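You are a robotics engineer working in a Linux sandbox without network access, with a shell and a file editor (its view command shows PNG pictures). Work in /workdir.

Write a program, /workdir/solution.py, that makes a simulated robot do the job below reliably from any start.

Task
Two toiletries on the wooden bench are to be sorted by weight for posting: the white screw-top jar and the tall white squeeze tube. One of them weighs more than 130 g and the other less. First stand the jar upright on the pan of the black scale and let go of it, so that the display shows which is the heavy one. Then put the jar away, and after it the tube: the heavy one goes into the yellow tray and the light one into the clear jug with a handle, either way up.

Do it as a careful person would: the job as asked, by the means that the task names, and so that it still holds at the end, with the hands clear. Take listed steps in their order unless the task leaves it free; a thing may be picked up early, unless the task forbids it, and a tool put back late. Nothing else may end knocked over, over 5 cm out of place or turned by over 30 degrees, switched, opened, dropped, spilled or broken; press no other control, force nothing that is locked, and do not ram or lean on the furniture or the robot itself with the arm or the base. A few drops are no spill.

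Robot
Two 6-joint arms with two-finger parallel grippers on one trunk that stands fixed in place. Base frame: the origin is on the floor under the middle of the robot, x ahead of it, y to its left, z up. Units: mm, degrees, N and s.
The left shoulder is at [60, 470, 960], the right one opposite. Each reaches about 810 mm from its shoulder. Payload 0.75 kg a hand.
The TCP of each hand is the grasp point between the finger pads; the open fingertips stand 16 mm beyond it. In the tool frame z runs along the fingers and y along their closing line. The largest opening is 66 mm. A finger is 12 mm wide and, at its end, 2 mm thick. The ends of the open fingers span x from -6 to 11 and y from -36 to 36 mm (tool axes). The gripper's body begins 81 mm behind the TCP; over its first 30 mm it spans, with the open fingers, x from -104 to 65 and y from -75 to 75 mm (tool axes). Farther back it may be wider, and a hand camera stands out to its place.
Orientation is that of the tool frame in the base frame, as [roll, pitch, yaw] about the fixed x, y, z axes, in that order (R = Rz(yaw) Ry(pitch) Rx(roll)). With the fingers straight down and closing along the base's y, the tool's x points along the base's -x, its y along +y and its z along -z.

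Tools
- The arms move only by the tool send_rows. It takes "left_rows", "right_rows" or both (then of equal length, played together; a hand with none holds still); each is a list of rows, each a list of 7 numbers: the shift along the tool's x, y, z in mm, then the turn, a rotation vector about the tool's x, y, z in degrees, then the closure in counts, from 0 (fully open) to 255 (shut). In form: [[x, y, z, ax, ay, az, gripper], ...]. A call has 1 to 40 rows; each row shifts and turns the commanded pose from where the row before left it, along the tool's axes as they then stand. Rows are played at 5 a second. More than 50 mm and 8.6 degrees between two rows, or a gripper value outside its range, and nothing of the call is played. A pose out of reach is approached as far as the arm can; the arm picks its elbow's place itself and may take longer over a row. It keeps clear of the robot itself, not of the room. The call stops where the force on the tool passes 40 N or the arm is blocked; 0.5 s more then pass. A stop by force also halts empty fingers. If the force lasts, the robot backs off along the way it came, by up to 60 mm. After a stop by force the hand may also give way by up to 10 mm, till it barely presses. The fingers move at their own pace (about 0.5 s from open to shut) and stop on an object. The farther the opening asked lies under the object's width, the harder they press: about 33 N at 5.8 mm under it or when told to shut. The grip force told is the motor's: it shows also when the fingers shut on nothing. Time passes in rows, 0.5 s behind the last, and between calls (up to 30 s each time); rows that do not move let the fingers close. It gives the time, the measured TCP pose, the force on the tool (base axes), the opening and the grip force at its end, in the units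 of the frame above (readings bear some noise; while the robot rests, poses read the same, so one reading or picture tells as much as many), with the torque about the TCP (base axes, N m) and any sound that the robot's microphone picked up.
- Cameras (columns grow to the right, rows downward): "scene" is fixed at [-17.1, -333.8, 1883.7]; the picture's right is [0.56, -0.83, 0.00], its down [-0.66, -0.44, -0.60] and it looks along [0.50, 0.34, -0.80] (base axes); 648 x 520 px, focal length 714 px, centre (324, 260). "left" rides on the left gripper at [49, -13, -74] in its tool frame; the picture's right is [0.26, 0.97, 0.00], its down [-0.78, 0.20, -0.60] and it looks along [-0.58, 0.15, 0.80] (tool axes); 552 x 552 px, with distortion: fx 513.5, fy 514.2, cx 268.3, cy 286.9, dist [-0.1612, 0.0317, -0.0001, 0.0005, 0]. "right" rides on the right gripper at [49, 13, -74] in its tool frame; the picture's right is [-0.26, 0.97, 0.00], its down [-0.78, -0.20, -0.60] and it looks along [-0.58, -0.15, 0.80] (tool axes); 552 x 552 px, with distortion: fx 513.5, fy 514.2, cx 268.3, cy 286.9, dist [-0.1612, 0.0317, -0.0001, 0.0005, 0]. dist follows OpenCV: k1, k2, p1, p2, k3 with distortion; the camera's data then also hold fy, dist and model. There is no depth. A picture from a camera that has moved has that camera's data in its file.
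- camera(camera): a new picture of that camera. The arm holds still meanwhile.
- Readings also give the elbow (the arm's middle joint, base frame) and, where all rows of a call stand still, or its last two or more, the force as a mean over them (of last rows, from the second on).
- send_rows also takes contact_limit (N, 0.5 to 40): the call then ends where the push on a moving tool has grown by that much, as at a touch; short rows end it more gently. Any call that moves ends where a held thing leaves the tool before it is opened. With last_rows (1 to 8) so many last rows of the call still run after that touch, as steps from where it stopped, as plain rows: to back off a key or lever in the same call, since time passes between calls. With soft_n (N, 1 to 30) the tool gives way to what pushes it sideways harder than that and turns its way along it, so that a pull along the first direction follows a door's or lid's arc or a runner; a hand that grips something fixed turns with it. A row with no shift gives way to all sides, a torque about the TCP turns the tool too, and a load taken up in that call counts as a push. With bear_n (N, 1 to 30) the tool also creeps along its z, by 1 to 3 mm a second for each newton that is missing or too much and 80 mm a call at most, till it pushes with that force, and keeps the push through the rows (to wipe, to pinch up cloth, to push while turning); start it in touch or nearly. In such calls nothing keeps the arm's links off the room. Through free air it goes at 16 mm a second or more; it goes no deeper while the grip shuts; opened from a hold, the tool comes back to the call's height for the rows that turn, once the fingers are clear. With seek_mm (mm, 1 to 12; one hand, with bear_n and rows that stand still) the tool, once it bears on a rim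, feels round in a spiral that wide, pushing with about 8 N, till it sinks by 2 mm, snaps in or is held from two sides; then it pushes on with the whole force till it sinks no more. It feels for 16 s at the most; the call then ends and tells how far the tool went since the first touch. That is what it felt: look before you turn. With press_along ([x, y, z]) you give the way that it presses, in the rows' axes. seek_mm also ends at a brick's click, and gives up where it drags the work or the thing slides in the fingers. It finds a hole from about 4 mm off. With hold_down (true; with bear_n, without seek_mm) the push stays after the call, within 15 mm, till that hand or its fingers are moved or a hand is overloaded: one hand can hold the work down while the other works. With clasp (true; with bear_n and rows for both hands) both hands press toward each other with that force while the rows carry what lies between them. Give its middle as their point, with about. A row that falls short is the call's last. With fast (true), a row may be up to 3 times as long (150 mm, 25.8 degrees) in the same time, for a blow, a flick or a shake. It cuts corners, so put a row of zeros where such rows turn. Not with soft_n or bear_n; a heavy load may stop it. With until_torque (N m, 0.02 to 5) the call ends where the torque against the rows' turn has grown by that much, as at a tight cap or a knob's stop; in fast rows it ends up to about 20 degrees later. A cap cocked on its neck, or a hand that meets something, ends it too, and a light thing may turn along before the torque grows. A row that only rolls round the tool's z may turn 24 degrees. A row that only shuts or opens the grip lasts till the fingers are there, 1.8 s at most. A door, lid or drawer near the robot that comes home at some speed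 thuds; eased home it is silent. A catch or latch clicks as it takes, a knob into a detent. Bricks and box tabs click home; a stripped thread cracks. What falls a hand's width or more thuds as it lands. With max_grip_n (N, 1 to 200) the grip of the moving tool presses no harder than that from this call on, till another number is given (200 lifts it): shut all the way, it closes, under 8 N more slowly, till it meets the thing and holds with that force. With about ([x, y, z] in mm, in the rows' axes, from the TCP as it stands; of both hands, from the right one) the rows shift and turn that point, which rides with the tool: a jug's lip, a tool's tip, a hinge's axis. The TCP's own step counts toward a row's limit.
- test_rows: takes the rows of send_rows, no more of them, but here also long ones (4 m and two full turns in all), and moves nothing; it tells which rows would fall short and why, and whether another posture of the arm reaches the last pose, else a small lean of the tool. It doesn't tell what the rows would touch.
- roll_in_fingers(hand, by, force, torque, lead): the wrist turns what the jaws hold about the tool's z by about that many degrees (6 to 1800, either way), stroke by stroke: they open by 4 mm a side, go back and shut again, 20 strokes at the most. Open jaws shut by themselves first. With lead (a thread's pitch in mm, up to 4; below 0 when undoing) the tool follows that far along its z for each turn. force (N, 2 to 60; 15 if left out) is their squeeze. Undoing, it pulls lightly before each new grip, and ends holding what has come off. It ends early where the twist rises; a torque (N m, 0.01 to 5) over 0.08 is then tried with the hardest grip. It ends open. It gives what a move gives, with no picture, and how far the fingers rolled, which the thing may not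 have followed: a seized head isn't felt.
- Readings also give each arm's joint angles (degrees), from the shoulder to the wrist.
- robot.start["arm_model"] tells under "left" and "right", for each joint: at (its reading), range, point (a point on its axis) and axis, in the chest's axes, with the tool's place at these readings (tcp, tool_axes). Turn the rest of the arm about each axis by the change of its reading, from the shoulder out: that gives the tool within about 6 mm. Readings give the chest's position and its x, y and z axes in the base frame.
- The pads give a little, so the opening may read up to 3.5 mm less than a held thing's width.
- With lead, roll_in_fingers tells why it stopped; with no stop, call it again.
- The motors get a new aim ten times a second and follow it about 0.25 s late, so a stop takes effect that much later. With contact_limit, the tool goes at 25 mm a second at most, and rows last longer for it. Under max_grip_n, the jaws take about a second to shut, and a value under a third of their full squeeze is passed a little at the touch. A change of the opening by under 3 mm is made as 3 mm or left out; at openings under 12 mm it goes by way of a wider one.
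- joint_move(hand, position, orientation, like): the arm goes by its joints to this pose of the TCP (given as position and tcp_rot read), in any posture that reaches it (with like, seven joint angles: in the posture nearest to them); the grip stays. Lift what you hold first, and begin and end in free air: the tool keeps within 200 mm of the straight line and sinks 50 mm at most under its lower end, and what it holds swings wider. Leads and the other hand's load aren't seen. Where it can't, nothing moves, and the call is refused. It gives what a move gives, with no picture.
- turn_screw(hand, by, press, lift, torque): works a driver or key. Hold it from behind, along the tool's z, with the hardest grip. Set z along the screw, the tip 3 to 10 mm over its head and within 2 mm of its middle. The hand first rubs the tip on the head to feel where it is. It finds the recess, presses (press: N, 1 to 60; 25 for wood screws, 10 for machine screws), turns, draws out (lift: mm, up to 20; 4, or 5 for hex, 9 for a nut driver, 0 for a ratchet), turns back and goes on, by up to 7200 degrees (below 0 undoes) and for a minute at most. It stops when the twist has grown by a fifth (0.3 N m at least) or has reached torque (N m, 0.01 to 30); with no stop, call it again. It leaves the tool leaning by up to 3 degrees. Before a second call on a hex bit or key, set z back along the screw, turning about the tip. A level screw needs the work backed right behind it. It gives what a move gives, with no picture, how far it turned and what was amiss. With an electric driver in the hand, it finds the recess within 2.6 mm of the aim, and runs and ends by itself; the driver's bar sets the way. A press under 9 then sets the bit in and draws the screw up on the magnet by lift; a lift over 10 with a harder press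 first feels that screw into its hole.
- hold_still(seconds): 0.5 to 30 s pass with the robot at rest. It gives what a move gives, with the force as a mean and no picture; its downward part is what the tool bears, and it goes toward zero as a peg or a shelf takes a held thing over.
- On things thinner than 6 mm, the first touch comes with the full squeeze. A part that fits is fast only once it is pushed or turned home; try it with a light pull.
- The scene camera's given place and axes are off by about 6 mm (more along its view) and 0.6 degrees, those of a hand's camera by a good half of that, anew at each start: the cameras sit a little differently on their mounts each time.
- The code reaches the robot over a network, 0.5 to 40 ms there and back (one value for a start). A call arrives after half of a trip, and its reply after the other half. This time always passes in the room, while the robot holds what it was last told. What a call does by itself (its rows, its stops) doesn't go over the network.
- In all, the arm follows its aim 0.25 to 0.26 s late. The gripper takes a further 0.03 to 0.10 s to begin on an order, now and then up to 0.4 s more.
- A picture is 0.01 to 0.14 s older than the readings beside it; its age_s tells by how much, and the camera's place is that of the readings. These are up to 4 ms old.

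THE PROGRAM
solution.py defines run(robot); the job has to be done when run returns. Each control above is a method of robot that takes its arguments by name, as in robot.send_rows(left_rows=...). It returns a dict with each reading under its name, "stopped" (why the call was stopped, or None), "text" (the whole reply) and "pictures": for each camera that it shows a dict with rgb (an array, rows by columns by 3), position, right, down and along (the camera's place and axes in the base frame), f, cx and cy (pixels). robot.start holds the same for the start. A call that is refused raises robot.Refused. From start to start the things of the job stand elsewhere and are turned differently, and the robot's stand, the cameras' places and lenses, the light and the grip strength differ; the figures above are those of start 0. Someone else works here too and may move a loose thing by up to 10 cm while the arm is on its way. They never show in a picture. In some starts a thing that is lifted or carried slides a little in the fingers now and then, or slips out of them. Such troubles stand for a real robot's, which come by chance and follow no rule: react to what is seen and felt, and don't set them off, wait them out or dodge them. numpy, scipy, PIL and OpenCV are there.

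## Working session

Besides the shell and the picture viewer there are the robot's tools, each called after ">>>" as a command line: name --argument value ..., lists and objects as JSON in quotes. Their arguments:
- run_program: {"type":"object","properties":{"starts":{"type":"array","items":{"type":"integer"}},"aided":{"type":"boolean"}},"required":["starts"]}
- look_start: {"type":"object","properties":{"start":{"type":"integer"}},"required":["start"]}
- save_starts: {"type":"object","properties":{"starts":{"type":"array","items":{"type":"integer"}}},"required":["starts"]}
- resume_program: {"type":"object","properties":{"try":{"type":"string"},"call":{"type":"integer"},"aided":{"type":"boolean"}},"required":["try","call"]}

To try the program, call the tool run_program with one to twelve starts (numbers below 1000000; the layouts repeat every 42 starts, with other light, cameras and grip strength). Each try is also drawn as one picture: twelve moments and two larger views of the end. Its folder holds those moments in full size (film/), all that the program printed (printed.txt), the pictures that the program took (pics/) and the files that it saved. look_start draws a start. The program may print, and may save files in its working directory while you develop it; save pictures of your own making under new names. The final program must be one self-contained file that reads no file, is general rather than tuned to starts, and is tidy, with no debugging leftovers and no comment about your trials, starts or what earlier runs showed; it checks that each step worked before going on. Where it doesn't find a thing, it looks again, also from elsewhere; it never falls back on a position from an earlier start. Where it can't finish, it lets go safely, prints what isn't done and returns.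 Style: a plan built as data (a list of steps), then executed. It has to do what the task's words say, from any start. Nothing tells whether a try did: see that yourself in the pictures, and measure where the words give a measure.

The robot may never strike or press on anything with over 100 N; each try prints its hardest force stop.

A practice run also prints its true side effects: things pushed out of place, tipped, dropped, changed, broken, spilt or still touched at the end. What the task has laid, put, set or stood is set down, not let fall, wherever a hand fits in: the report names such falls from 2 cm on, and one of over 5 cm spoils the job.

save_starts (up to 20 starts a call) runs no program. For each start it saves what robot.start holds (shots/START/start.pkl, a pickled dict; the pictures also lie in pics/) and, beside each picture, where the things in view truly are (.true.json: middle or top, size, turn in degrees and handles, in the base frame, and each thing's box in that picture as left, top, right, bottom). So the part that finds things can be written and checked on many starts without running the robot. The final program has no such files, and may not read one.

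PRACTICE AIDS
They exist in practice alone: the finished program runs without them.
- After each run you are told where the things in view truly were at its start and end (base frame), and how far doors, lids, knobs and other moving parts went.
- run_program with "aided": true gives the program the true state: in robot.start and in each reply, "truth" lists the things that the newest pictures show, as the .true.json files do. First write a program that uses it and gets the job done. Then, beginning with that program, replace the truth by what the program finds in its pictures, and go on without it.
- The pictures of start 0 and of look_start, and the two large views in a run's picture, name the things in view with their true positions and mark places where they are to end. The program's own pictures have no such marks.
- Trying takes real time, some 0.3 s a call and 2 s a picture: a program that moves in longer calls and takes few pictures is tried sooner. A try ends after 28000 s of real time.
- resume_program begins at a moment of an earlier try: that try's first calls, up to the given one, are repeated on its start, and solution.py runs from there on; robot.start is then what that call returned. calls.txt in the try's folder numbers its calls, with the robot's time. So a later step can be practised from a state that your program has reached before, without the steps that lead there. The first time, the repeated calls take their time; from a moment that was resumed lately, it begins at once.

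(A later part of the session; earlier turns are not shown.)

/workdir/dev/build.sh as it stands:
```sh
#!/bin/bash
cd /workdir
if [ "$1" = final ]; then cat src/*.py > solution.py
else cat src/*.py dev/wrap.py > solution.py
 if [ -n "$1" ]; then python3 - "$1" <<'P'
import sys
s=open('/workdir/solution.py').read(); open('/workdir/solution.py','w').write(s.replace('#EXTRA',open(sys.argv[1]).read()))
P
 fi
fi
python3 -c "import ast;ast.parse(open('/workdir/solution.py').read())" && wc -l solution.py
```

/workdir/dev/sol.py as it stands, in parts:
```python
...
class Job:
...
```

>>> run_program --starts '[27,28,29,30,31,32,33,34,35,36,37,0]' --aided true

```text
start 27: the program ran to its end; ended at 159 s after 121 calls; force stops 0; side effects: none; picture: runs/017_start27/film.png
truly, at the start (base frame, mm): vitamin jar middle [410.0, -100.0, 951.0], turned 90.0 degrees; dosing scale pan top [598.0, -30.0, 918.0], turned -90.0 degrees; pocket finds tray inside top [520.0, -230.0, 904.0], turned -180.0 degrees; hand cream tube middle [400.0, 40.0, 990.0], turned 90.0 degrees; measuring jug middle [520.0, 148.0, 963.0], turned 90.0 degrees; coin middle [340.0, 470.0, 901.0], turned 90.0 degrees; door key middle [340.0, 410.0, 901.0], turned 130.0 degrees; coat button middle [340.0, 540.0, 902.0], turned 90.0 degrees; pocket finds tray middle [520.0, -230.0, 920.0], turned -180.0 degrees; vitamin jar lid middle [410.0, -100.0, 998.0], turned 90.0 degrees; toothbrush middle [564.0, 682.0, 906.0], turned -158.0 degrees; sorting bench right drawer middle [499.0, 387.0, 781.0], slid to 0.0 (shut 0.0, open 336.0)
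truly, at the end (base frame, mm): vitamin jar middle [543.0, -229.0, 955.0], turned 62.0 degrees; dosing scale pan top [598.0, -30.0, 918.0], turned -90.0 degrees; pocket finds tray inside top [520.0, -230.0, 904.0], turned -180.0 degrees; hand cream tube middle [524.0, 172.0, 994.0], turned 143.0 degrees; measuring jug middle [520.0, 148.0, 963.0], turned 90.0 degrees; clothes peg middle [328.0, 849.0, 905.0], turned 101.0 degrees; coat button middle [340.0, 540.0, 902.0], turned 90.0 degrees; coin middle [340.0, 470.0, 901.0], turned 90.0 degrees; door key middle [340.0, 410.0, 901.0], turned 130.0 degrees
truly, parts that move: sorting bench right drawer slides from 0 (shut) to 336 (open) mm: 0 at the start, 0 to 0 on the way, 0 at the end; dosing scale tare button slides from 0 (shut) to 2 (open) mm: -0 at the start, -0 to -0 on the way, -0 at the end; sorting bench far right drawer slides from 0 (shut) to 336 (open) mm: 0 at the start, 0 to 0 on the way, 0 at the end; travel soap case lid turns from 0 (shut) to 120 (open) degrees: -0 at the start, -0 to -0 on the way, -0 at the end; hand vacuum power button slides from 0 (shut) to 2 (open) mm: -0 at the start, -0 to -0 on the way, -0 at the end; mending chest elastic drawer slides from 0 (shut) to 125 (open) mm: 0 at the start, 0 to 0 on the way, 0 at the end; mending chest ribbon drawer slides from 0 (shut) to 125 (open) mm: 0 at the start, 0 to 0 on the way, 0 at the end; ultraviolet steriliser start button slides from 0 (shut) to 3 (open) mm: -0 at the start, -0 to -0 on the way, -0 at the end
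[44] The jar weighs 161 g.
[121] Done: the jar is in the tray, the tube is in the jug

start 28: the program ran to its end; ended at 161 s after 119 calls; force stops 0; side effects: none; picture: runs/017_start28/film.png
truly, at the start (base frame, mm): vitamin jar middle [460.0, -100.0, 951.0], turned 90.0 degrees; dosing scale pan top [648.0, -30.0, 918.0], turned -90.0 degrees; pocket finds tray inside top [570.0, -230.0, 904.0], turned -180.0 degrees; hand cream tube middle [450.0, 40.0, 990.0], turned 90.0 degrees; measuring jug middle [570.0, 148.0, 963.0], turned 90.0 degrees; coin middle [390.0, 470.0, 901.0], turned 90.0 degrees; door key middle [390.0, 410.0, 901.0], turned 130.0 degrees; coat button middle [390.0, 540.0, 902.0], turned 90.0 degrees; vitamin jar lid middle [460.0, -100.0, 998.0], turned 90.0 degrees; pocket finds tray middle [570.0, -230.0, 920.0], turned -180.0 degrees
truly, at the end (base frame, mm): vitamin jar middle [591.0, -230.0, 955.0], turned 69.0 degrees; dosing scale pan top [648.0, -30.0, 918.0], turned -90.0 degrees; hand cream tube middle [571.0, 168.0, 994.0], turned 139.0 degrees; measuring jug middle [570.0, 148.0, 963.0], turned 90.0 degrees; clothes peg jaw middle [388.0, 849.0, 905.0], turned to -0.0 degrees (shut 0.0, open 20.0); coat button middle [390.0, 540.0, 902.0], turned 90.0 degrees; coin middle [390.0, 470.0, 901.0], turned 90.0 degrees; clothes peg jaw middle [388.0, 949.0, 905.0], turned to -0.0 degrees (shut 0.0, open 20.0); door key middle [390.0, 410.0, 901.0], turned 130.0 degrees
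truly, parts that move: clothes peg jaw turns from 0 (shut) to 20 (open) degrees: -0 at the start, -0 to -0 on the way, -0 at the end; clothes peg jaw turns from 0 (shut) to 20 (open) degrees: -0 at the start, -0 to -0 on the way, -0 at the end; dosing scale tare button slides from 0 (shut) to 2 (open) mm: -0 at the start, -0 to -0 on the way, -0 at the end; sorting bench far right drawer slides from 0 (shut) to 336 (open) mm: 0 at the start, 0 to 0 on the way, 0 at the end; travel soap case lid turns from 0 (shut) to 120 (open) degrees: -0 at the start, -0 to -0 on the way, -0 at the end; clothes peg jaw turns from 0 (shut) to 20 (open) degrees: -0 at the start, -0 to -0 on the way, -0 at the end; mending chest ribbon drawer slides from 0 (shut) to 125 (open) mm: 0 at the start, 0 to 0 on the way, 0 at the end; ultraviolet steriliser start button slides from 0 (shut) to 3 (open) mm: -0 at the start, -0 to -0 on the way, -0 at the end
[42] The jar weighs 161 g.
[119] Done: the jar is in the tray, the tube is in the jug

start 29: the program ran to its end; ended at 180 s after 126 calls; force stops 0; side effects: none; picture: runs/017_start29/film.png
truly, at the start (base frame, mm): vitamin jar middle [460.0, 0.0, 951.0], turned 90.0 degrees; dosing scale pan top [648.0, 70.0, 918.0], turned -90.0 degrees; pocket finds tray inside top [570.0, -130.0, 904.0], turned -180.0 degrees; hand cream tube middle [450.0, 140.0, 990.0], turned 90.0 degrees; measuring jug middle [570.0, 248.0, 963.0], turned 90.0 degrees; vitamin jar lid middle [460.0, 0.0, 998.0], turned 90.0 degrees; dosing scale tare button middle [544.0, 15.0, 919.0], slid to -0.0 (shut 0.0, open 2.0)
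truly, at the end (base frame, mm): vitamin jar middle [571.0, -127.0, 955.0], turned 98.0 degrees; dosing scale pan top [648.0, 70.0, 918.0], turned -90.0 degrees; pocket finds tray inside top [570.0, -130.0, 904.0], turned -180.0 degrees; hand cream tube middle [572.0, 267.0, 994.0], turned 158.0 degrees; measuring jug middle [570.0, 248.0, 963.0], turned 90.0 degrees; coat button middle [390.0, 640.0, 902.0], turned 90.0 degrees; coin middle [390.0, 570.0, 901.0], turned 90.0 degrees; door key middle [390.0, 510.0, 901.0], turned 130.0 degrees; clothes peg jaw middle [388.0, 949.0, 905.0], turned to -0.0 degrees (shut 0.0, open 20.0)
truly, parts that move: dosing scale tare button slides from 0 (shut) to 2 (open) mm: -0 at the start, -0 to -0 on the way, -0 at the end; clothes peg jaw turns from 0 (shut) to 20 (open) degrees: -0 at the start, -0 to -0 on the way, -0 at the end; sorting bench far right drawer slides from 0 (shut) to 336 (open) mm: 0 at the start, 0 to 0 on the way, 0 at the end; travel soap case lid turns from 0 (shut) to 120 (open) degrees: -0 at the start, -0 to -0 on the way, -0 at the end; mending chest ribbon drawer slides from 0 (shut) to 125 (open) mm: 0 at the start, 0 to 0 on the way, 0 at the end; mending chest elastic drawer slides from 0 (shut) to 125 (open) mm: 0 at the start, 0 to 0 on the way, 0 at the end; hand vacuum power button slides from 0 (shut) to 2 (open) mm: -0 at the start, -0 to -0 on the way, -0 at the end; sorting bench right drawer slides from 0 (shut) to 336 (open) mm: 0 at the start, 0 to 0 on the way, 0 at the end
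[44] The jar weighs 161 g.
[126] Done: the jar is in the tray, the tube is in the jug

start 30: the program ran to its end; ended at 144 s after 116 calls; force stops 0; side effects: none; picture: runs/017_start30/film.png
truly, at the start (base frame, mm): vitamin jar middle [410.0, -150.0, 951.0], turned 90.0 degrees; dosing scale pan top [598.0, -80.0, 918.0], turned -90.0 degrees; pocket finds tray inside top [520.0, -280.0, 904.0], turned -180.0 degrees; hand cream tube middle [400.0, -10.0, 990.0], turned 90.0 degrees; measuring jug middle [520.0, 98.0, 963.0], turned 90.0 degrees; vitamin jar lid middle [410.0, -150.0, 998.0], turned 90.0 degrees; coat button middle [340.0, 490.0, 902.0], turned 90.0 degrees; coin middle [340.0, 420.0, 901.0], turned 90.0 degrees; door key middle [340.0, 360.0, 901.0], turned 130.0 degrees; dosing scale tare button middle [494.0, -135.0, 919.0], slid to -0.0 (shut 0.0, open 2.0); pocket finds tray middle [520.0, -280.0, 920.0], turned -180.0 degrees; toothbrush middle [564.0, 632.0, 906.0], turned -158.0 degrees; hot towel cabinet power button middle [637.0, 640.0, 927.0], slid to -0.0 (shut 0.0, open 3.0); dosing scale middle [580.0, -80.0, 909.0], turned -90.0 degrees; sorting bench right drawer middle [499.0, 337.0, 781.0], slid to 0.0 (shut 0.0, open 336.0)
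truly, at the end (base frame, mm): vitamin jar middle [522.0, -282.0, 955.0], turned 74.0 degrees; dosing scale pan top [598.0, -80.0, 918.0], turned -90.0 degrees; pocket finds tray inside top [520.0, -280.0, 904.0], turned -180.0 degrees; hand cream tube middle [518.0, 123.0, 994.0], turned 136.0 degrees; measuring jug middle [520.0, 98.0, 963.0], turned 90.0 degrees; door key middle [340.0, 360.0, 901.0], turned 130.0 degrees
truly, parts that move: dosing scale tare button slides from 0 (shut) to 2 (open) mm: -0 at the start, -0 to -0 on the way, -0 at the end; hot towel cabinet power button slides from 0 (shut) to 3 (open) mm: -0 at the start, -0 to -0 on the way, -0 at the end; sorting bench right drawer slides from 0 (shut) to 336 (open) mm: 0 at the start, 0 to 0 on the way, 0 at the end; sorting bench far right drawer slides from 0 (shut) to 336 (open) mm: 0 at the start, 0 to 0 on the way, 0 at the end; travel soap case lid turns from 0 (shut) to 120 (open) degrees: -0 at the start, -0 to -0 on the way, -0 at the end; mending chest elastic drawer slides from 0 (shut) to 125 (open) mm: 0 at the start, 0 to 0 on the way, 0 at the end; ultraviolet steriliser start button slides from 0 (shut) to 3 (open) mm: -0 at the start, -0 to -0 on the way, -0 at the end; mending chest ribbon drawer slides from 0 (shut) to 125 (open) mm: 0 at the start, 0 to 0 on the way, 0 at the end
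[40] The jar weighs 161 g.
[116] Done: the jar is in the tray, the tube is in the jug

start 31: the program ran to its end; ended at 161 s after 120 calls; force stops 0; side effects: none; picture: runs/017_start31/film.png
truly, at the start (base frame, mm): vitamin jar middle [410.0, -50.0, 951.0], turned 90.0 degrees; dosing scale pan top [598.0, 20.0, 918.0], turned -90.0 degrees; pocket finds tray inside top [520.0, -180.0, 904.0], turned -180.0 degrees; hand cream tube middle [400.0, 90.0, 990.0], turned 90.0 degrees; measuring jug middle [520.0, 198.0, 963.0], turned 90.0 degrees; door key middle [340.0, 460.0, 901.0], turned 130.0 degrees; coin middle [340.0, 520.0, 901.0], turned 90.0 degrees; coat button middle [340.0, 590.0, 902.0], turned 90.0 degrees; sorting bench right drawer middle [499.0, 437.0, 781.0], slid to 0.0 (shut 0.0, open 336.0); ultraviolet steriliser start button middle [662.0, 390.0, 918.0], slid to -0.0 (shut 0.0, open 3.0); pocket finds tray middle [520.0, -180.0, 920.0], turned -180.0 degrees; toothbrush middle [564.0, 732.0, 906.0], turned -158.0 degrees
truly, at the end (base frame, mm): vitamin jar middle [543.0, -180.0, 955.0], turned 49.0 degrees; dosing scale pan top [598.0, 20.0, 918.0], turned -90.0 degrees; pocket finds tray inside top [520.0, -180.0, 904.0], turned -180.0 degrees; hand cream tube middle [521.0, 218.0, 994.0], turned 150.0 degrees; measuring jug middle [520.0, 198.0, 963.0], turned 90.0 degrees
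truly, parts that move: sorting bench right drawer slides from 0 (shut) to 336 (open) mm: 0 at the start, 0 to 0 on the way, 0 at the end; ultraviolet steriliser start button slides from 0 (shut) to 3 (open) mm: -0 at the start, -0 to -0 on the way, -0 at the end; dosing scale tare button slides from 0 (shut) to 2 (open) mm: -0 at the start, -0 to -0 on the way, -0 at the end; sorting bench far right drawer slides from 0 (shut) to 336 (open) mm: 0 at the start, 0 to 0 on the way, 0 at the end; travel soap case lid turns from 0 (shut) to 120 (open) degrees: -0 at the start, -0 to -0 on the way, -0 at the end; hand vacuum power button slides from 0 (shut) to 2 (open) mm: -0 at the start, -0 to -0 on the way, -0 at the end; mending chest ribbon drawer slides from 0 (shut) to 125 (open) mm: 0 at the start, 0 to 0 on the way, 0 at the end; mending chest elastic drawer slides from 0 (shut) to 125 (open) mm: 0 at the start, 0 to 0 on the way, 0 at the end
[43] The jar weighs 161 g.
[120] Done: the jar is in the tray, the tube is in the jug

start 32: the program ran to its end; ended at 154 s after 119 calls; force stops 0; side effects: none; picture: runs/017_start32/film.png
truly, at the start (base frame, mm): vitamin jar middle [410.0, -50.0, 951.0], turned 90.0 degrees; dosing scale pan top [598.0, 20.0, 918.0], turned -90.0 degrees; pocket finds tray inside top [520.0, -180.0, 904.0], turned -180.0 degrees; hand cream tube middle [400.0, 90.0, 990.0], turned 90.0 degrees; measuring jug middle [520.0, 198.0, 963.0], turned 90.0 degrees; door key middle [340.0, 460.0, 901.0], turned 130.0 degrees; coin middle [340.0, 520.0, 901.0], turned 90.0 degrees; coat button middle [340.0, 590.0, 902.0], turned 90.0 degrees; sorting bench right drawer middle [499.0, 437.0, 781.0], slid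 to 0.0 (shut 0.0, open 336.0); pocket finds tray middle [520.0, -180.0, 920.0], turned -180.0 degrees; ultraviolet steriliser start button middle [662.0, 390.0, 918.0], slid to -0.0 (shut 0.0, open 3.0); toothbrush middle [564.0, 732.0, 906.0], turned -158.0 degrees
truly, at the end (base frame, mm): vitamin jar middle [523.0, -179.0, 955.0], turned 80.0 degrees; dosing scale pan top [598.0, 20.0, 918.0], turned -90.0 degrees; pocket finds tray inside top [520.0, -180.0, 904.0], turned -180.0 degrees; hand cream tube middle [520.0, 219.0, 994.0], turned 150.0 degrees; measuring jug middle [520.0, 198.0, 963.0], turned 90.0 degrees
truly, parts that move: sorting bench right drawer slides from 0 (shut) to 336 (open) mm: 0 at the start, 0 to 0 on the way, 0 at the end; ultraviolet steriliser start button slides from 0 (shut) to 3 (open) mm: -0 at the start, -0 to -0 on the way, -0 at the end; dosing scale tare button slides from 0 (shut) to 2 (open) mm: -0 at the start, -0 to -0 on the way, -0 at the end; sorting bench far right drawer slides from 0 (shut) to 336 (open) mm: 0 at the start, 0 to 0 on the way, 0 at the end; travel soap case lid turns from 0 (shut) to 120 (open) degrees: -0 at the start, -0 to -0 on the way, -0 at the end; hand vacuum power button slides from 0 (shut) to 2 (open) mm: -0 at the start, -0 to -0 on the way, -0 at the end; mending chest ribbon drawer slides from 0 (shut) to 125 (open) mm: 0 at the start, 0 to 0 on the way, 0 at the end; mending chest elastic drawer slides from 0 (shut) to 125 (open) mm: 0 at the start, 0 to 0 on the way, 0 at the end
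[43] The jar weighs 161 g.
[119] Done: the jar is in the tray, the tube is in the jug

start 33: the program ran to its end; ended at 155 s after 119 calls; force stops 0; side effects: none; picture: runs/017_start33/film.png
truly, at the start (base frame, mm): vitamin jar middle [410.0, -50.0, 951.0], turned 90.0 degrees; dosing scale pan top [598.0, 20.0, 918.0], turned -90.0 degrees; pocket finds tray inside top [520.0, -180.0, 904.0], turned -180.0 degrees; hand cream tube middle [400.0, 90.0, 990.0], turned 90.0 degrees; measuring jug middle [520.0, 198.0, 963.0], turned 90.0 degrees; door key middle [340.0, 460.0, 901.0], turned 130.0 degrees; coin middle [340.0, 520.0, 901.0], turned 90.0 degrees; coat button middle [340.0, 590.0, 902.0], turned 90.0 degrees; sorting bench right drawer middle [499.0, 437.0, 781.0], slid to 0.0 (shut 0.0, open 336.0); pocket finds tray middle [520.0, -180.0, 920.0], turned -180.0 degrees; ultraviolet steriliser start button middle [662.0, 390.0, 918.0], slid to -0.0 (shut 0.0, open 3.0); toothbrush middle [564.0, 732.0, 906.0], turned -158.0 degrees
truly, at the end (base frame, mm): vitamin jar middle [542.0, -182.0, 955.0], turned 53.0 degrees; dosing scale pan top [598.0, 20.0, 918.0], turned -90.0 degrees; pocket finds tray inside top [520.0, -180.0, 904.0], turned -180.0 degrees; hand cream tube middle [522.0, 220.0, 994.0], turned 151.0 degrees; measuring jug middle [520.0, 198.0, 963.0], turned 90.0 degrees; coat button middle [340.0, 590.0, 902.0], turned 90.0 degrees; coin middle [340.0, 520.0, 901.0], turned 90.0 degrees; door key middle [340.0, 460.0, 901.0], turned 130.0 degrees
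truly, parts that move: sorting bench right drawer slides from 0 (shut) to 336 (open) mm: 0 at the start, 0 to 0 on the way, 0 at the end; ultraviolet steriliser start button slides from 0 (shut) to 3 (open) mm: -0 at the start, -0 to -0 on the way, -0 at the end; dosing scale tare button slides from 0 (shut) to 2 (open) mm: -0 at the start, -0 to -0 on the way, -0 at the end; sorting bench far right drawer slides from 0 (shut) to 336 (open) mm: 0 at the start, 0 to 0 on the way, 0 at the end; travel soap case lid turns from 0 (shut) to 120 (open) degrees: -0 at the start, -0 to -0 on the way, -0 at the end; mending chest elastic drawer slides from 0 (shut) to 125 (open) mm: 0 at the start, 0 to 0 on the way, 0 at the end; mending chest ribbon drawer slides from 0 (shut) to 125 (open) mm: 0 at the start, 0 to 0 on the way, 0 at the end; mending chest pegs drawer slides from 0 (shut) to 125 (open) mm: 0 at the start, 0 to 0 on the way, 0 at the end
[43] The jar weighs 161 g.
[119] Done: the jar is in the tray, the tube is in the jug

start 34: the program ran to its end; ended at 158 s after 121 calls; force stops 0; side effects: none; picture: runs/017_start34/film.png
truly, at the start (base frame, mm): vitamin jar middle [410.0, -50.0, 951.0], turned 90.0 degrees; dosing scale pan top [598.0, 20.0, 918.0], turned -90.0 degrees; pocket finds tray inside top [520.0, -180.0, 904.0], turned -180.0 degrees; hand cream tube middle [400.0, 90.0, 990.0], turned 90.0 degrees; measuring jug middle [520.0, 198.0, 963.0], turned 90.0 degrees; door key middle [340.0, 460.0, 901.0], turned 130.0 degrees; coin middle [340.0, 520.0, 901.0], turned 90.0 degrees; coat button middle [340.0, 590.0, 902.0], turned 90.0 degrees; sorting bench right drawer middle [499.0, 437.0, 781.0], slid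 to 0.0 (shut 0.0, open 336.0); pocket finds tray middle [520.0, -180.0, 920.0], turned -180.0 degrees; ultraviolet steriliser start button middle [662.0, 390.0, 918.0], slid to -0.0 (shut 0.0, open 3.0); toothbrush middle [564.0, 732.0, 906.0], turned -158.0 degrees
truly, at the end (base frame, mm): vitamin jar middle [522.0, -181.0, 955.0], turned 65.0 degrees; dosing scale pan top [598.0, 20.0, 918.0], turned -90.0 degrees; pocket finds tray inside top [520.0, -180.0, 904.0], turned -180.0 degrees; hand cream tube middle [519.0, 219.0, 994.0], turned 150.0 degrees; measuring jug middle [520.0, 198.0, 963.0], turned 90.0 degrees; coat button middle [340.0, 590.0, 902.0], turned 90.0 degrees; coin middle [340.0, 520.0, 901.0], turned 90.0 degrees; clothes peg middle [328.0, 899.0, 905.0], turned 101.0 degrees; door key middle [340.0, 460.0, 901.0], turned 130.0 degrees
truly, parts that move: sorting bench right drawer slides from 0 (shut) to 336 (open) mm: 0 at the start, 0 to 0 on the way, 0 at the end; ultraviolet steriliser start button slides from 0 (shut) to 3 (open) mm: -0 at the start, -0 to -0 on the way, -0 at the end; dosing scale tare button slides from 0 (shut) to 2 (open) mm: -0 at the start, -0 to -0 on the way, -0 at the end; sorting bench far right drawer slides from 0 (shut) to 336 (open) mm: 0 at the start, 0 to 0 on the way, 0 at the end; travel soap case lid turns from 0 (shut) to 120 (open) degrees: -0 at the start, -0 to -0 on the way, -0 at the end; mending chest elastic drawer slides from 0 (shut) to 125 (open) mm: 0 at the start, 0 to 0 on the way, 0 at the end; mending chest ribbon drawer slides from 0 (shut) to 125 (open) mm: 0 at the start, 0 to 0 on the way, 0 at the end; mending chest pegs drawer slides from 0 (shut) to 125 (open) mm: 0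 at the start, 0 to 0 on the way, 0 at the end
[45] The jar weighs 161 g.
[121] Done: the jar is in the tray, the tube is in the jug

start 35: the program ran to its end; ended at 162 s after 123 calls; force stops 0; side effects: none; picture: runs/017_start35/film.png
truly, at the start (base frame, mm): vitamin jar middle [410.0, -50.0, 951.0], turned 90.0 degrees; dosing scale pan top [598.0, 20.0, 918.0], turned -90.0 degrees; pocket finds tray inside top [520.0, -180.0, 904.0], turned -180.0 degrees; hand cream tube middle [400.0, 90.0, 990.0], turned 90.0 degrees; measuring jug middle [520.0, 198.0, 963.0], turned 90.0 degrees; door key middle [340.0, 460.0, 901.0], turned 130.0 degrees; coin middle [340.0, 520.0, 901.0], turned 90.0 degrees; coat button middle [340.0, 590.0, 902.0], turned 90.0 degrees; sorting bench right drawer middle [499.0, 437.0, 781.0], slid to 0.0 (shut 0.0, open 336.0); pocket finds tray middle [520.0, -180.0, 920.0], turned -180.0 degrees; ultraviolet steriliser start button middle [662.0, 390.0, 918.0], slid to -0.0 (shut 0.0, open 3.0); toothbrush middle [564.0, 732.0, 906.0], turned -158.0 degrees
truly, at the end (base frame, mm): vitamin jar middle [521.0, -178.0, 955.0], turned 73.0 degrees; dosing scale pan top [598.0, 20.0, 918.0], turned -90.0 degrees; pocket finds tray inside top [520.0, -180.0, 904.0], turned -180.0 degrees; hand cream tube middle [522.0, 224.0, 994.0], turned 150.0 degrees; measuring jug middle [520.0, 198.0, 963.0], turned 90.0 degrees; coat button middle [340.0, 590.0, 902.0], turned 90.0 degrees; coin middle [340.0, 520.0, 901.0], turned 90.0 degrees; clothes peg jaw middle [338.0, 899.0, 905.0], turned to -0.0 degrees (shut 0.0, open 20.0); door key middle [340.0, 460.0, 901.0], turned 130.0 degrees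; clothes peg jaw middle [338.0, 999.0, 905.0], turned to -0.0 degrees (shut 0.0, open 20.0)
truly, parts that move: sorting bench right drawer slides from 0 (shut) to 336 (open) mm: 0 at the start, 0 to 0 on the way, 0 at the end; ultraviolet steriliser start button slides from 0 (shut) to 3 (open) mm: -0 at the start, -0 to -0 on the way, -0 at the end; clothes peg jaw turns from 0 (shut) to 20 (open) degrees: -0 at the start, -0 to -0 on the way, -0 at the end; clothes peg jaw turns from 0 (shut) to 20 (open) degrees: -0 at the start, -0 to -0 on the way, -0 at the end; dosing scale tare button slides from 0 (shut) to 2 (open) mm: -0 at the start, -0 to -0 on the way, -0 at the end; sorting bench far right drawer slides from 0 (shut) to 336 (open) mm: 0 at the start, 0 to 0 on the way, 0 at the end; travel soap case lid turns from 0 (shut) to 120 (open) degrees: -0 at the start, -0 to -0 on the way, -0 at the end; clothes peg jaw turns from 0 (shut) to 20 (open) degrees: -0 at the start, -0 to -0 on the way, -0 at the end
[45] The jar weighs 161 g.
[123] Done: the jar is in the tray, the tube is in the jug

start 36: the program ran to its end; ended at 188 s after 146 calls; force stops 0; side effects: none; picture: runs/017_start36/film.png
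truly, at the start (base frame, mm): vitamin jar middle [410.0, -100.0, 951.0], turned 90.0 degrees; dosing scale pan top [598.0, -30.0, 918.0], turned -90.0 degrees; pocket finds tray inside top [520.0, -230.0, 904.0], turned -180.0 degrees; hand cream tube middle [400.0, 40.0, 990.0], turned 90.0 degrees; measuring jug middle [520.0, 148.0, 963.0], turned 90.0 degrees; coin middle [340.0, 470.0, 901.0], turned 90.0 degrees; door key middle [340.0, 410.0, 901.0], turned 130.0 degrees; coat button middle [340.0, 540.0, 902.0], turned 90.0 degrees; pocket finds tray middle [520.0, -230.0, 920.0], turned -180.0 degrees; vitamin jar lid middle [410.0, -100.0, 998.0], turned 90.0 degrees; toothbrush middle [564.0, 682.0, 906.0], turned -158.0 degrees; sorting bench right drawer middle [499.0, 387.0, 781.0], slid to 0.0 (shut 0.0, open 336.0)
truly, at the end (base frame, mm): vitamin jar middle [522.0, -227.0, 955.0], turned 67.0 degrees; dosing scale pan top [598.0, -30.0, 918.0], turned -90.0 degrees; pocket finds tray inside top [520.0, -230.0, 904.0], turned -180.0 degrees; hand cream tube middle [523.0, 171.0, 994.0], turned 149.0 degrees; measuring jug middle [520.0, 148.0, 963.0], turned 90.0 degrees; clothes peg middle [328.0, 849.0, 905.0], turned 101.0 degrees; coat button middle [340.0, 540.0, 902.0], turned 90.0 degrees; clothes peg jaw middle [338.0, 849.0, 905.0], turned to -0.0 degrees (shut 0.0, open 20.0); coin middle [340.0, 470.0, 901.0], turned 90.0 degrees; clothes peg middle [328.0, 949.0, 905.0], turned 95.0 degrees; door key middle [340.0, 410.0, 901.0], turned 130.0 degrees
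truly, parts that move: sorting bench right drawer slides from 0 (shut) to 336 (open) mm: 0 at the start, 0 to 0 on the way, 0 at the end; clothes peg jaw turns from 0 (shut) to 20 (open) degrees: -0 at the start, -0 to -0 on the way, -0 at the end; dosing scale tare button slides from 0 (shut) to 2 (open) mm: -0 at the start, -0 to -0 on the way, -0 at the end; sorting bench far right drawer slides from 0 (shut) to 336 (open) mm: 0 at the start, 0 to 0 on the way, 0 at the end; travel soap case lid turns from 0 (shut) to 120 (open) degrees: -0 at the start, -0 to -0 on the way, -0 at the end; mending chest ribbon drawer slides from 0 (shut) to 125 (open) mm: 0 at the start, 0 to 0 on the way, 0 at the end; ultraviolet steriliser start button slides from 0 (shut) to 3 (open) mm: -0 at the start, -0 to -0 on the way, -0 at the end; mending chest elastic drawer slides from 0 (shut) to 125 (open) mm: 0 at the start, 0 to 0 on the way, 0 at the end
[44] The jar weighs 161 g.
[70] Setback at 'put the jar away': the jar slid in the fingers
[146] Done: the jar is in the tray, the tube is in the jug

start 37: the program ran to its end; ended at 158 s after 123 calls; force stops 0; side effects: none; picture: runs/017_start37/film.png
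truly, at the start (base frame, mm): vitamin jar middle [410.0, -50.0, 951.0], turned 90.0 degrees; dosing scale pan top [598.0, 20.0, 918.0], turned -90.0 degrees; pocket finds tray inside top [520.0, -180.0, 904.0], turned -180.0 degrees; hand cream tube middle [400.0, 90.0, 990.0], turned 90.0 degrees; measuring jug middle [520.0, 198.0, 963.0], turned 90.0 degrees; door key middle [340.0, 460.0, 901.0], turned 130.0 degrees; coin middle [340.0, 520.0, 901.0], turned 90.0 degrees; coat button middle [340.0, 590.0, 902.0], turned 90.0 degrees; sorting bench right drawer middle [499.0, 437.0, 781.0], slid to 0.0 (shut 0.0, open 336.0); ultraviolet steriliser start button middle [662.0, 390.0, 918.0], slid to -0.0 (shut 0.0, open 3.0); pocket finds tray middle [520.0, -180.0, 920.0], turned -180.0 degrees; toothbrush middle [564.0, 732.0, 906.0], turned -158.0 degrees
truly, at the end (base frame, mm): vitamin jar middle [542.0, -180.0, 955.0], turned 50.0 degrees; dosing scale pan top [598.0, 20.0, 918.0], turned -90.0 degrees; pocket finds tray inside top [520.0, -180.0, 904.0], turned 180.0 degrees; hand cream tube middle [524.0, 218.0, 994.0], turned 150.0 degrees; measuring jug middle [520.0, 198.0, 963.0], turned 90.0 degrees; coat button middle [340.0, 590.0, 902.0], turned 90.0 degrees; coin middle [340.0, 520.0, 901.0], turned 90.0 degrees; clothes peg middle [328.0, 899.0, 905.0], turned 101.0 degrees; door key middle [340.0, 460.0, 901.0], turned 130.0 degrees; clothes peg jaw middle [338.0, 999.0, 905.0], turned to -0.0 degrees (shut 0.0, open 20.0)
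truly, parts that move: sorting bench right drawer slides from 0 (shut) to 336 (open) mm: 0 at the start, 0 to 0 on the way, 0 at the end; ultraviolet steriliser start button slides from 0 (shut) to 3 (open) mm: -0 at the start, -0 to -0 on the way, -0 at the end; clothes peg jaw turns from 0 (shut) to 20 (open) degrees: -0 at the start, -0 to -0 on the way, -0 at the end; dosing scale tare button slides from 0 (shut) to 2 (open) mm: -0 at the start, -0 to -0 on the way, -0 at the end; sorting bench far right drawer slides from 0 (shut) to 336 (open) mm: 0 at the start, 0 to 0 on the way, 0 at the end; travel soap case lid turns from 0 (shut) to 120 (open) degrees: -0 at the start, -0 to -0 on the way, -0 at the end; hand vacuum power button slides from 0 (shut) to 2 (open) mm: -0 at the start, -0 to -0 on the way, -0 at the end; mending chest elastic drawer slides from 0 (shut) to 125 (open) mm: 0 at the start, 0 to 0 on the way, 0 at the end
[44] The jar weighs 161 g.
[123] Done: the jar is in the tray, the tube is in the jug

start 0: the program ran to its end; ended at 137 s after 117 calls; force stops 0; side effects: none; picture: runs/017_start0/film.png
truly, at the start (base frame, mm): vitamin jar middle [410.0, -150.0, 951.0], turned 90.0 degrees; dosing scale pan top [598.0, -80.0, 918.0], turned -90.0 degrees; pocket finds tray inside top [520.0, -280.0, 904.0], turned -180.0 degrees; hand cream tube middle [400.0, -10.0, 990.0], turned 90.0 degrees; measuring jug middle [520.0, 98.0, 963.0], turned 90.0 degrees; coat button middle [340.0, 490.0, 902.0], turned 90.0 degrees; coin middle [340.0, 420.0, 901.0], turned 90.0 degrees; door key middle [340.0, 360.0, 901.0], turned 130.0 degrees; vitamin jar lid middle [410.0, -150.0, 998.0], turned 90.0 degrees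; pocket finds tray middle [520.0, -280.0, 920.0], turned -180.0 degrees; toothbrush middle [564.0, 632.0, 906.0], turned -158.0 degrees; hot towel cabinet power button middle [637.0, 640.0, 927.0], slid to -0.0 (shut 0.0, open 3.0); sorting bench right drawer middle [499.0, 337.0, 781.0], slid to 0.0 (shut 0.0, open 336.0)
truly, at the end (base frame, mm): vitamin jar middle [525.0, -276.0, 955.0], turned 66.0 degrees; dosing scale pan top [598.0, -80.0, 918.0], turned -90.0 degrees; pocket finds tray inside top [520.0, -280.0, 904.0], turned 180.0 degrees; hand cream tube middle [523.0, 124.0, 994.0], turned 133.0 degrees; measuring jug middle [520.0, 98.0, 963.0], turned 90.0 degrees; coat button middle [340.0, 490.0, 902.0], turned 90.0 degrees; coin middle [340.0, 420.0, 901.0], turned 90.0 degrees
truly, parts that move: hot towel cabinet power button slides from 0 (shut) to 3 (open) mm: -0 at the start, -0 to -0 on the way, -0 at the end; sorting bench right drawer slides from 0 (shut) to 336 (open) mm: 0 at the start, 0 to 0 on the way, 0 at the end; dosing scale tare button slides from 0 (shut) to 2 (open) mm: -0 at the start, -0 to -0 on the way, -0 at the end; sorting bench far right drawer slides from 0 (shut) to 336 (open) mm: 0 at the start, 0 to 0 on the way, 0 at the end; travel soap case lid turns from 0 (shut) to 120 (open) degrees: -0 at the start, -0 to -0 on the way, -0 at the end; hand vacuum power button slides from 0 (shut) to 2 (open) mm: -0 at the start, -0 to -0 on the way, -0 at the end; mending chest elastic drawer slides from 0 (shut) to 125 (open) mm: 0 at the start, 0 to 0 on the way, 0 at the end; ultraviolet steriliser start button slides from 0 (shut) to 3 (open) mm: -0 at the start, -0 to -0 on the way, -0 at the end
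[40] The jar weighs 161 g.
[117] Done: the jar is in the tray, the tube is in the jug
```

```bash
cd /workdir/dev && python3 ev.py 017 | cut -c1-420
```

```text
017_start0 calls 117 => jar [563 -68 969] t0; 60(0,8,2)t1 64:slid3 => jar [ 525 -276  955] t0; => tube [523 124 994] t0;
017_start27 calls 121 22:slid3 => jar [574 -41 969] t0; => jar [ 543 -229  955] t0; => tube [524 172 994] t0;
017_start28 calls 119 => jar [615 -42 969] t0; => jar [ 591 -230  955] t0; => tube [571 168 994] t0;
017_start29 calls 126 => jar [614  38 969] t0; 66:slid3 => jar [ 571 -127  955] t0; => tube [572 267 994] t0;
017_start30 calls 116 => jar [565 -67 969] t0; => jar [ 522 -282  955] t0; 100(-6,3,2)t2 => tube [518 123 994] t0;
017_start31 calls 120 => jar [562  -6 969] t0; => jar [ 543 -180  955] t0; => tube [521 218 994] t0;
017_start32 calls 119 => jar [565  -5 969] t0; => jar [ 523 -179  955] t0; => tube [520 219 994] t0;
017_start33 calls 119 => jar [565  -3 969] t0; => jar [ 542 -182  955] t0; => tube [522 220 994] t0;
017_start34 calls 121 => jar [563  -4 969] t0; 66:slid4 69:slid3 => jar [ 522 -181  955] t0; => tube [519 219 994] t0;
017_start35 calls 123 => jar [565  -4 969] t0; 71:slid4 => jar [ 521 -178  955] t0; => tube [522 224 994] t0;
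017_start36 calls 146 => jar [589 -40 969] t0; 60:slid17 => jar [590 -39 969] t0; 86:slid3 => jar [ 522 -227  955] t0; 126:slid14 132:slid4 => tube [523 171 994] t0;
017_start37 calls 123 => jar [564  -1 969] t0; => jar [ 542 -180  955] t0; 100:slid12 => tube [524 218 994] t0;
```

View /workdir/runs/017_start36/film.png

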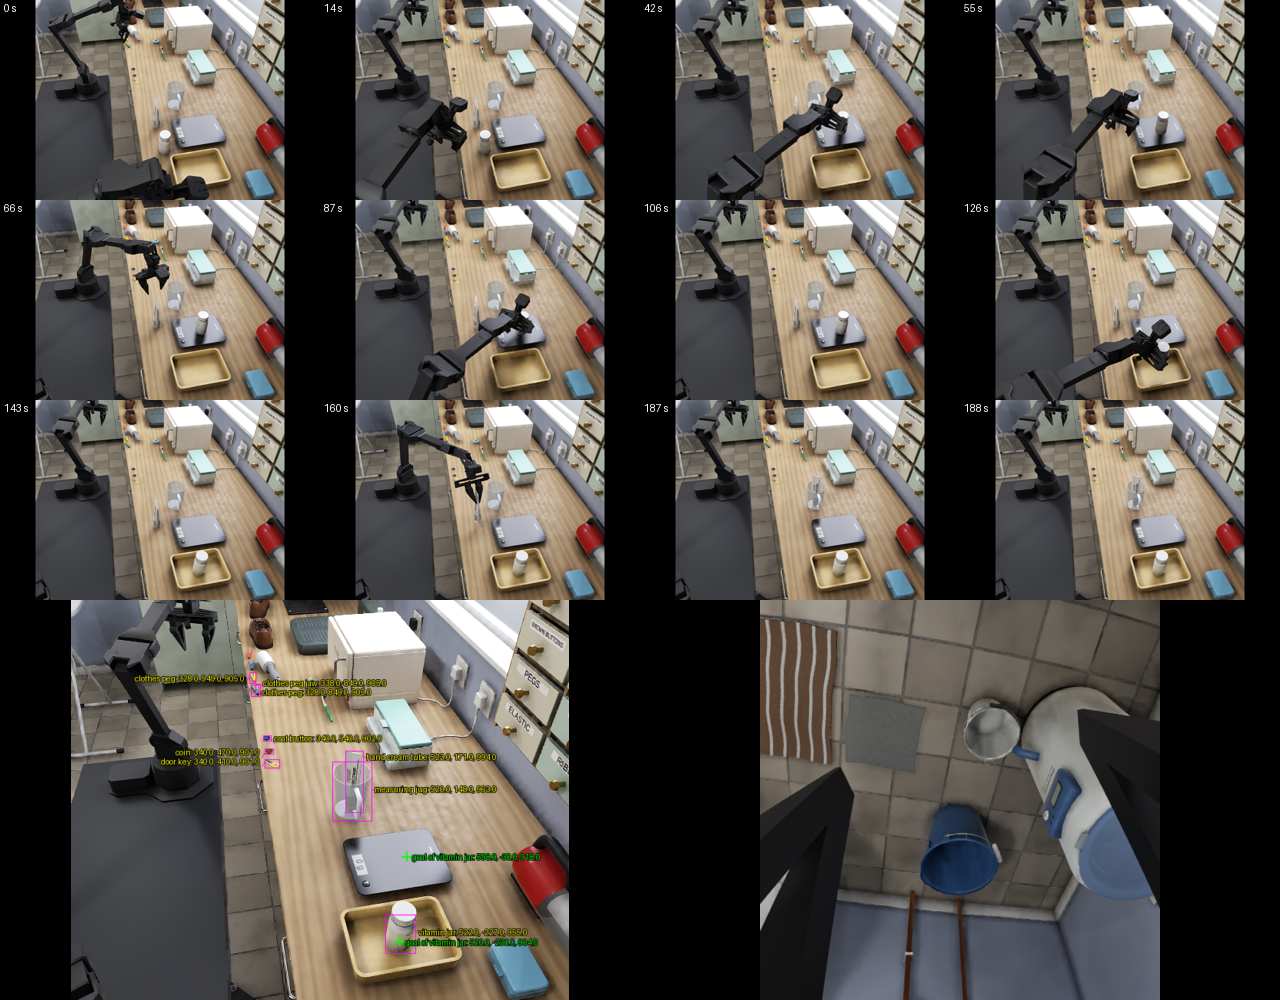

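```bash
cd /workdir && cat > dev/x3.py <<'P'
# forced light-jar branch
_weigh = Job.weigh
def _light(self, name, other):
    _weigh(self, name, other)
    self.destinations = {"tube": "tray", "jar": "jug"}
Job.weigh = _light
P
dev/build.sh /workdir/dev/x3.py
```

```text
1782 solution.py
```

>>> run_program --starts '[28,29,30,31]' --aided true

```text
start 28: the program ran to its end; ended at 211 s after 153 calls; force stops 0; side effects: none; picture: runs/018_start28/film.png
truly, at the start (base frame, mm): vitamin jar middle [460.0, -100.0, 951.0], turned 90.0 degrees; dosing scale pan top [648.0, -30.0, 918.0], turned -90.0 degrees; pocket finds tray inside top [570.0, -230.0, 904.0], turned -180.0 degrees; hand cream tube middle [450.0, 40.0, 990.0], turned 90.0 degrees; measuring jug middle [570.0, 148.0, 963.0], turned 90.0 degrees; coin middle [390.0, 470.0, 901.0], turned 90.0 degrees; door key middle [390.0, 410.0, 901.0], turned 130.0 degrees; coat button middle [390.0, 540.0, 902.0], turned 90.0 degrees; vitamin jar lid middle [460.0, -100.0, 998.0], turned 90.0 degrees; pocket finds tray middle [570.0, -230.0, 920.0], turned -180.0 degrees
truly, at the end (base frame, mm): vitamin jar middle [575.0, 173.0, 955.0], turned 60.0 degrees; dosing scale pan top [648.0, -30.0, 918.0], turned -90.0 degrees; pocket finds tray inside top [570.0, -230.0, 904.0], turned 180.0 degrees; hand cream tube middle [571.0, -230.0, 994.0], turned 37.0 degrees; measuring jug middle [570.0, 149.0, 963.0], turned 90.0 degrees; clothes peg jaw middle [388.0, 849.0, 905.0], turned to -0.0 degrees (shut 0.0, open 20.0); coat button middle [390.0, 540.0, 902.0], turned 90.0 degrees; coin middle [390.0, 470.0, 901.0], turned 90.0 degrees; clothes peg jaw middle [388.0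, 949.0, 905.0], turned to -0.0 degrees (shut 0.0, open 20.0); door key middle [390.0, 410.0, 901.0], turned 130.0 degrees
truly, parts that move: clothes peg jaw turns from 0 (shut) to 20 (open) degrees: -0 at the start, -0 to -0 on the way, -0 at the end; clothes peg jaw turns from 0 (shut) to 20 (open) degrees: -0 at the start, -0 to -0 on the way, -0 at the end; dosing scale tare button slides from 0 (shut) to 2 (open) mm: -0 at the start, -0 to -0 on the way, -0 at the end; sorting bench far right drawer slides from 0 (shut) to 336 (open) mm: 0 at the start, 0 to 0 on the way, 0 at the end; travel soap case lid turns from 0 (shut) to 120 (open) degrees: -0 at the start, -0 to -0 on the way, -0 at the end; clothes peg jaw turns from 0 (shut) to 20 (open) degrees: -0 at the start, -0 to -0 on the way, -0 at the end; mending chest ribbon drawer slides from 0 (shut) to 125 (open) mm: 0 at the start, 0 to 0 on the way, 0 at the end; ultraviolet steriliser start button slides from 0 (shut) to 3 (open) mm: -0 at the start, -0 to -0 on the way, -0 at the end
[43] The jar weighs 161 g.
[88] Setback at 'put the jar away': the left arm finds no free way
[91] Setback at 'put the jar away': the left arm finds no free way
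[153] Done: the tube is in the tray, the jar is in the jug

start 29: the program ran to its end; ended at 182 s after 117 calls; force stops 0; side effects: none; picture: runs/018_start29/film.png
truly, at the start (base frame, mm): vitamin jar middle [460.0, 0.0, 951.0], turned 90.0 degrees; dosing scale pan top [648.0, 70.0, 918.0], turned -90.0 degrees; pocket finds tray inside top [570.0, -130.0, 904.0], turned -180.0 degrees; hand cream tube middle [450.0, 140.0, 990.0], turned 90.0 degrees; measuring jug middle [570.0, 248.0, 963.0], turned 90.0 degrees; vitamin jar lid middle [460.0, 0.0, 998.0], turned 90.0 degrees; dosing scale tare button middle [544.0, 15.0, 919.0], slid to -0.0 (shut 0.0, open 2.0)
truly, at the end (base frame, mm): vitamin jar middle [579.0, 279.0, 955.0], turned -178.0 degrees; dosing scale pan top [648.0, 70.0, 918.0], turned -90.0 degrees; pocket finds tray inside top [570.0, -130.0, 904.0], turned 180.0 degrees; hand cream tube middle [594.0, -131.0, 994.0], turned 6.0 degrees; measuring jug middle [570.0, 248.0, 963.0], turned 90.0 degrees; coat button middle [390.0, 640.0, 902.0], turned 90.0 degrees; coin middle [390.0, 570.0, 901.0], turned 90.0 degrees; door key middle [390.0, 510.0, 901.0], turned 130.0 degrees; clothes peg jaw middle [388.0, 949.0, 905.0], turned to -0.0 degrees (shut 0.0, open 20.0)
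truly, parts that move: dosing scale tare button slides from 0 (shut) to 2 (open) mm: -0 at the start, -0 to -0 on the way, -0 at the end; clothes peg jaw turns from 0 (shut) to 20 (open) degrees: -0 at the start, -0 to -0 on the way, -0 at the end; sorting bench far right drawer slides from 0 (shut) to 336 (open) mm: 0 at the start, 0 to 0 on the way, 0 at the end; travel soap case lid turns from 0 (shut) to 120 (open) degrees: -0 at the start, -0 to -0 on the way, -0 at the end; mending chest ribbon drawer slides from 0 (shut) to 125 (open) mm: 0 at the start, 0 to 0 on the way, 0 at the end; mending chest elastic drawer slides from 0 (shut) to 125 (open) mm: 0 at the start, 0 to 0 on the way, 0 at the end; hand vacuum power button slides from 0 (shut) to 2 (open) mm: -0 at the start, -0 to -0 on the way, -0 at the end; mending chest spare soap drawer slides from 0 (shut) to 125 (open) mm: 0 at the start, 0 to 0 on the way, 0 at the end
[45] The jar weighs 161 g.
[117] Done: the tube is in the tray, the jar is in the jug

start 30: the program ran to its end; ended at 275 s after 192 calls; force stops 0; side effects: none; picture: runs/018_start30/film.png
truly, at the start (base frame, mm): vitamin jar middle [410.0, -150.0, 951.0], turned 90.0 degrees; dosing scale pan top [598.0, -80.0, 918.0], turned -90.0 degrees; pocket finds tray inside top [520.0, -280.0, 904.0], turned -180.0 degrees; hand cream tube middle [400.0, -10.0, 990.0], turned 90.0 degrees; measuring jug middle [520.0, 98.0, 963.0], turned 90.0 degrees; vitamin jar lid middle [410.0, -150.0, 998.0], turned 90.0 degrees; coat button middle [340.0, 490.0, 902.0], turned 90.0 degrees; coin middle [340.0, 420.0, 901.0], turned 90.0 degrees; door key middle [340.0, 360.0, 901.0], turned 130.0 degrees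; dosing scale tare button middle [494.0, -135.0, 919.0], slid to -0.0 (shut 0.0, open 2.0); pocket finds tray middle [520.0, -280.0, 920.0], turned -180.0 degrees; toothbrush middle [564.0, 632.0, 906.0], turned -158.0 degrees; hot towel cabinet power button middle [637.0, 640.0, 927.0], slid to -0.0 (shut 0.0, open 3.0); dosing scale middle [580.0, -80.0, 909.0], turned -90.0 degrees; sorting bench right drawer middle [499.0, 337.0, 781.0], slid to 0.0 (shut 0.0, open 336.0)
truly, at the end (base frame, mm): vitamin jar middle [519.0, 115.0, 955.0], turned 59.0 degrees; dosing scale pan top [598.0, -80.0, 918.0], turned -90.0 degrees; pocket finds tray inside top [520.0, -280.0, 904.0], turned -180.0 degrees; hand cream tube middle [523.0, -279.0, 994.0], turned 20.0 degrees; measuring jug middle [518.0, 99.0, 963.0], turned 90.0 degrees; coin middle [340.0, 420.0, 901.0], turned 90.0 degrees
truly, parts that move: dosing scale tare button slides from 0 (shut) to 2 (open) mm: -0 at the start, -0 to -0 on the way, -0 at the end; hot towel cabinet power button slides from 0 (shut) to 3 (open) mm: -0 at the start, -0 to -0 on the way, -0 at the end; sorting bench right drawer slides from 0 (shut) to 336 (open) mm: 0 at the start, 0 to 0 on the way, 0 at the end; sorting bench far right drawer slides from 0 (shut) to 336 (open) mm: 0 at the start, 0 to 0 on the way, 0 at the end; travel soap case lid turns from 0 (shut) to 120 (open) degrees: -0 at the start, -0 to -0 on the way, -0 at the end; mending chest elastic drawer slides from 0 (shut) to 125 (open) mm: 0 at the start, 0 to 0 on the way, 0 at the end; ultraviolet steriliser start button slides from 0 (shut) to 3 (open) mm: -0 at the start, -0 to -0 on the way, -0 at the end; ultraviolet steriliser lid turns from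 0 (shut) to 100 (open) degrees: -0 at the start, -0 to -0 on the way, -0 at the end
[33] Setback at 'stand the jar on the scale': the jar slid in the fingers
[70] The jar weighs 161 g.
[192] Done: the tube is in the tray, the jar is in the jug

start 31: the program ran to its end; ended at 164 s after 121 calls; force stops 0; side effects: none; picture: runs/018_start31/film.png
truly, at the start (base frame, mm): vitamin jar middle [410.0, -50.0, 951.0], turned 90.0 degrees; dosing scale pan top [598.0, 20.0, 918.0], turned -90.0 degrees; pocket finds tray inside top [520.0, -180.0, 904.0], turned -180.0 degrees; hand cream tube middle [400.0, 90.0, 990.0], turned 90.0 degrees; measuring jug middle [520.0, 198.0, 963.0], turned 90.0 degrees; door key middle [340.0, 460.0, 901.0], turned 130.0 degrees; coin middle [340.0, 520.0, 901.0], turned 90.0 degrees; coat button middle [340.0, 590.0, 902.0], turned 90.0 degrees; sorting bench right drawer middle [499.0, 437.0, 781.0], slid to 0.0 (shut 0.0, open 336.0); ultraviolet steriliser start button middle [662.0, 390.0, 918.0], slid to -0.0 (shut 0.0, open 3.0); pocket finds tray middle [520.0, -180.0, 920.0], turned -180.0 degrees; toothbrush middle [564.0, 732.0, 906.0], turned -158.0 degrees
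truly, at the end (base frame, mm): vitamin jar middle [525.0, 217.0, 955.0], turned 121.0 degrees; dosing scale pan top [598.0, 20.0, 918.0], turned -90.0 degrees; pocket finds tray inside top [520.0, -180.0, 904.0], turned 180.0 degrees; hand cream tube middle [521.0, -181.0, 994.0], turned 38.0 degrees; measuring jug middle [519.0, 198.0, 963.0], turned 89.0 degrees
truly, parts that move: sorting bench right drawer slides from 0 (shut) to 336 (open) mm: 0 at the start, 0 to 0 on the way, 0 at the end; ultraviolet steriliser start button slides from 0 (shut) to 3 (open) mm: -0 at the start, -0 to -0 on the way, -0 at the end; dosing scale tare button slides from 0 (shut) to 2 (open) mm: -0 at the start, -0 to -0 on the way, -0 at the end; sorting bench far right drawer slides from 0 (shut) to 336 (open) mm: 0 at the start, 0 to 0 on the way, 0 at the end; travel soap case lid turns from 0 (shut) to 120 (open) degrees: -0 at the start, -0 to -0 on the way, -0 at the end; hand vacuum power button slides from 0 (shut) to 2 (open) mm: -0 at the start, -0 to -0 on the way, -0 at the end; ultraviolet steriliser lid turns from 0 (shut) to 100 (open) degrees: -0 at the start, -0 to -0 on the way, -0 at the end; mending chest elastic drawer slides from 0 (shut) to 125 (open) mm: 0 at the start, 0 to 0 on the way, 0 at the end
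[45] The jar weighs 161 g.
[121] Done: the tube is in the tray, the jar is in the jug
```

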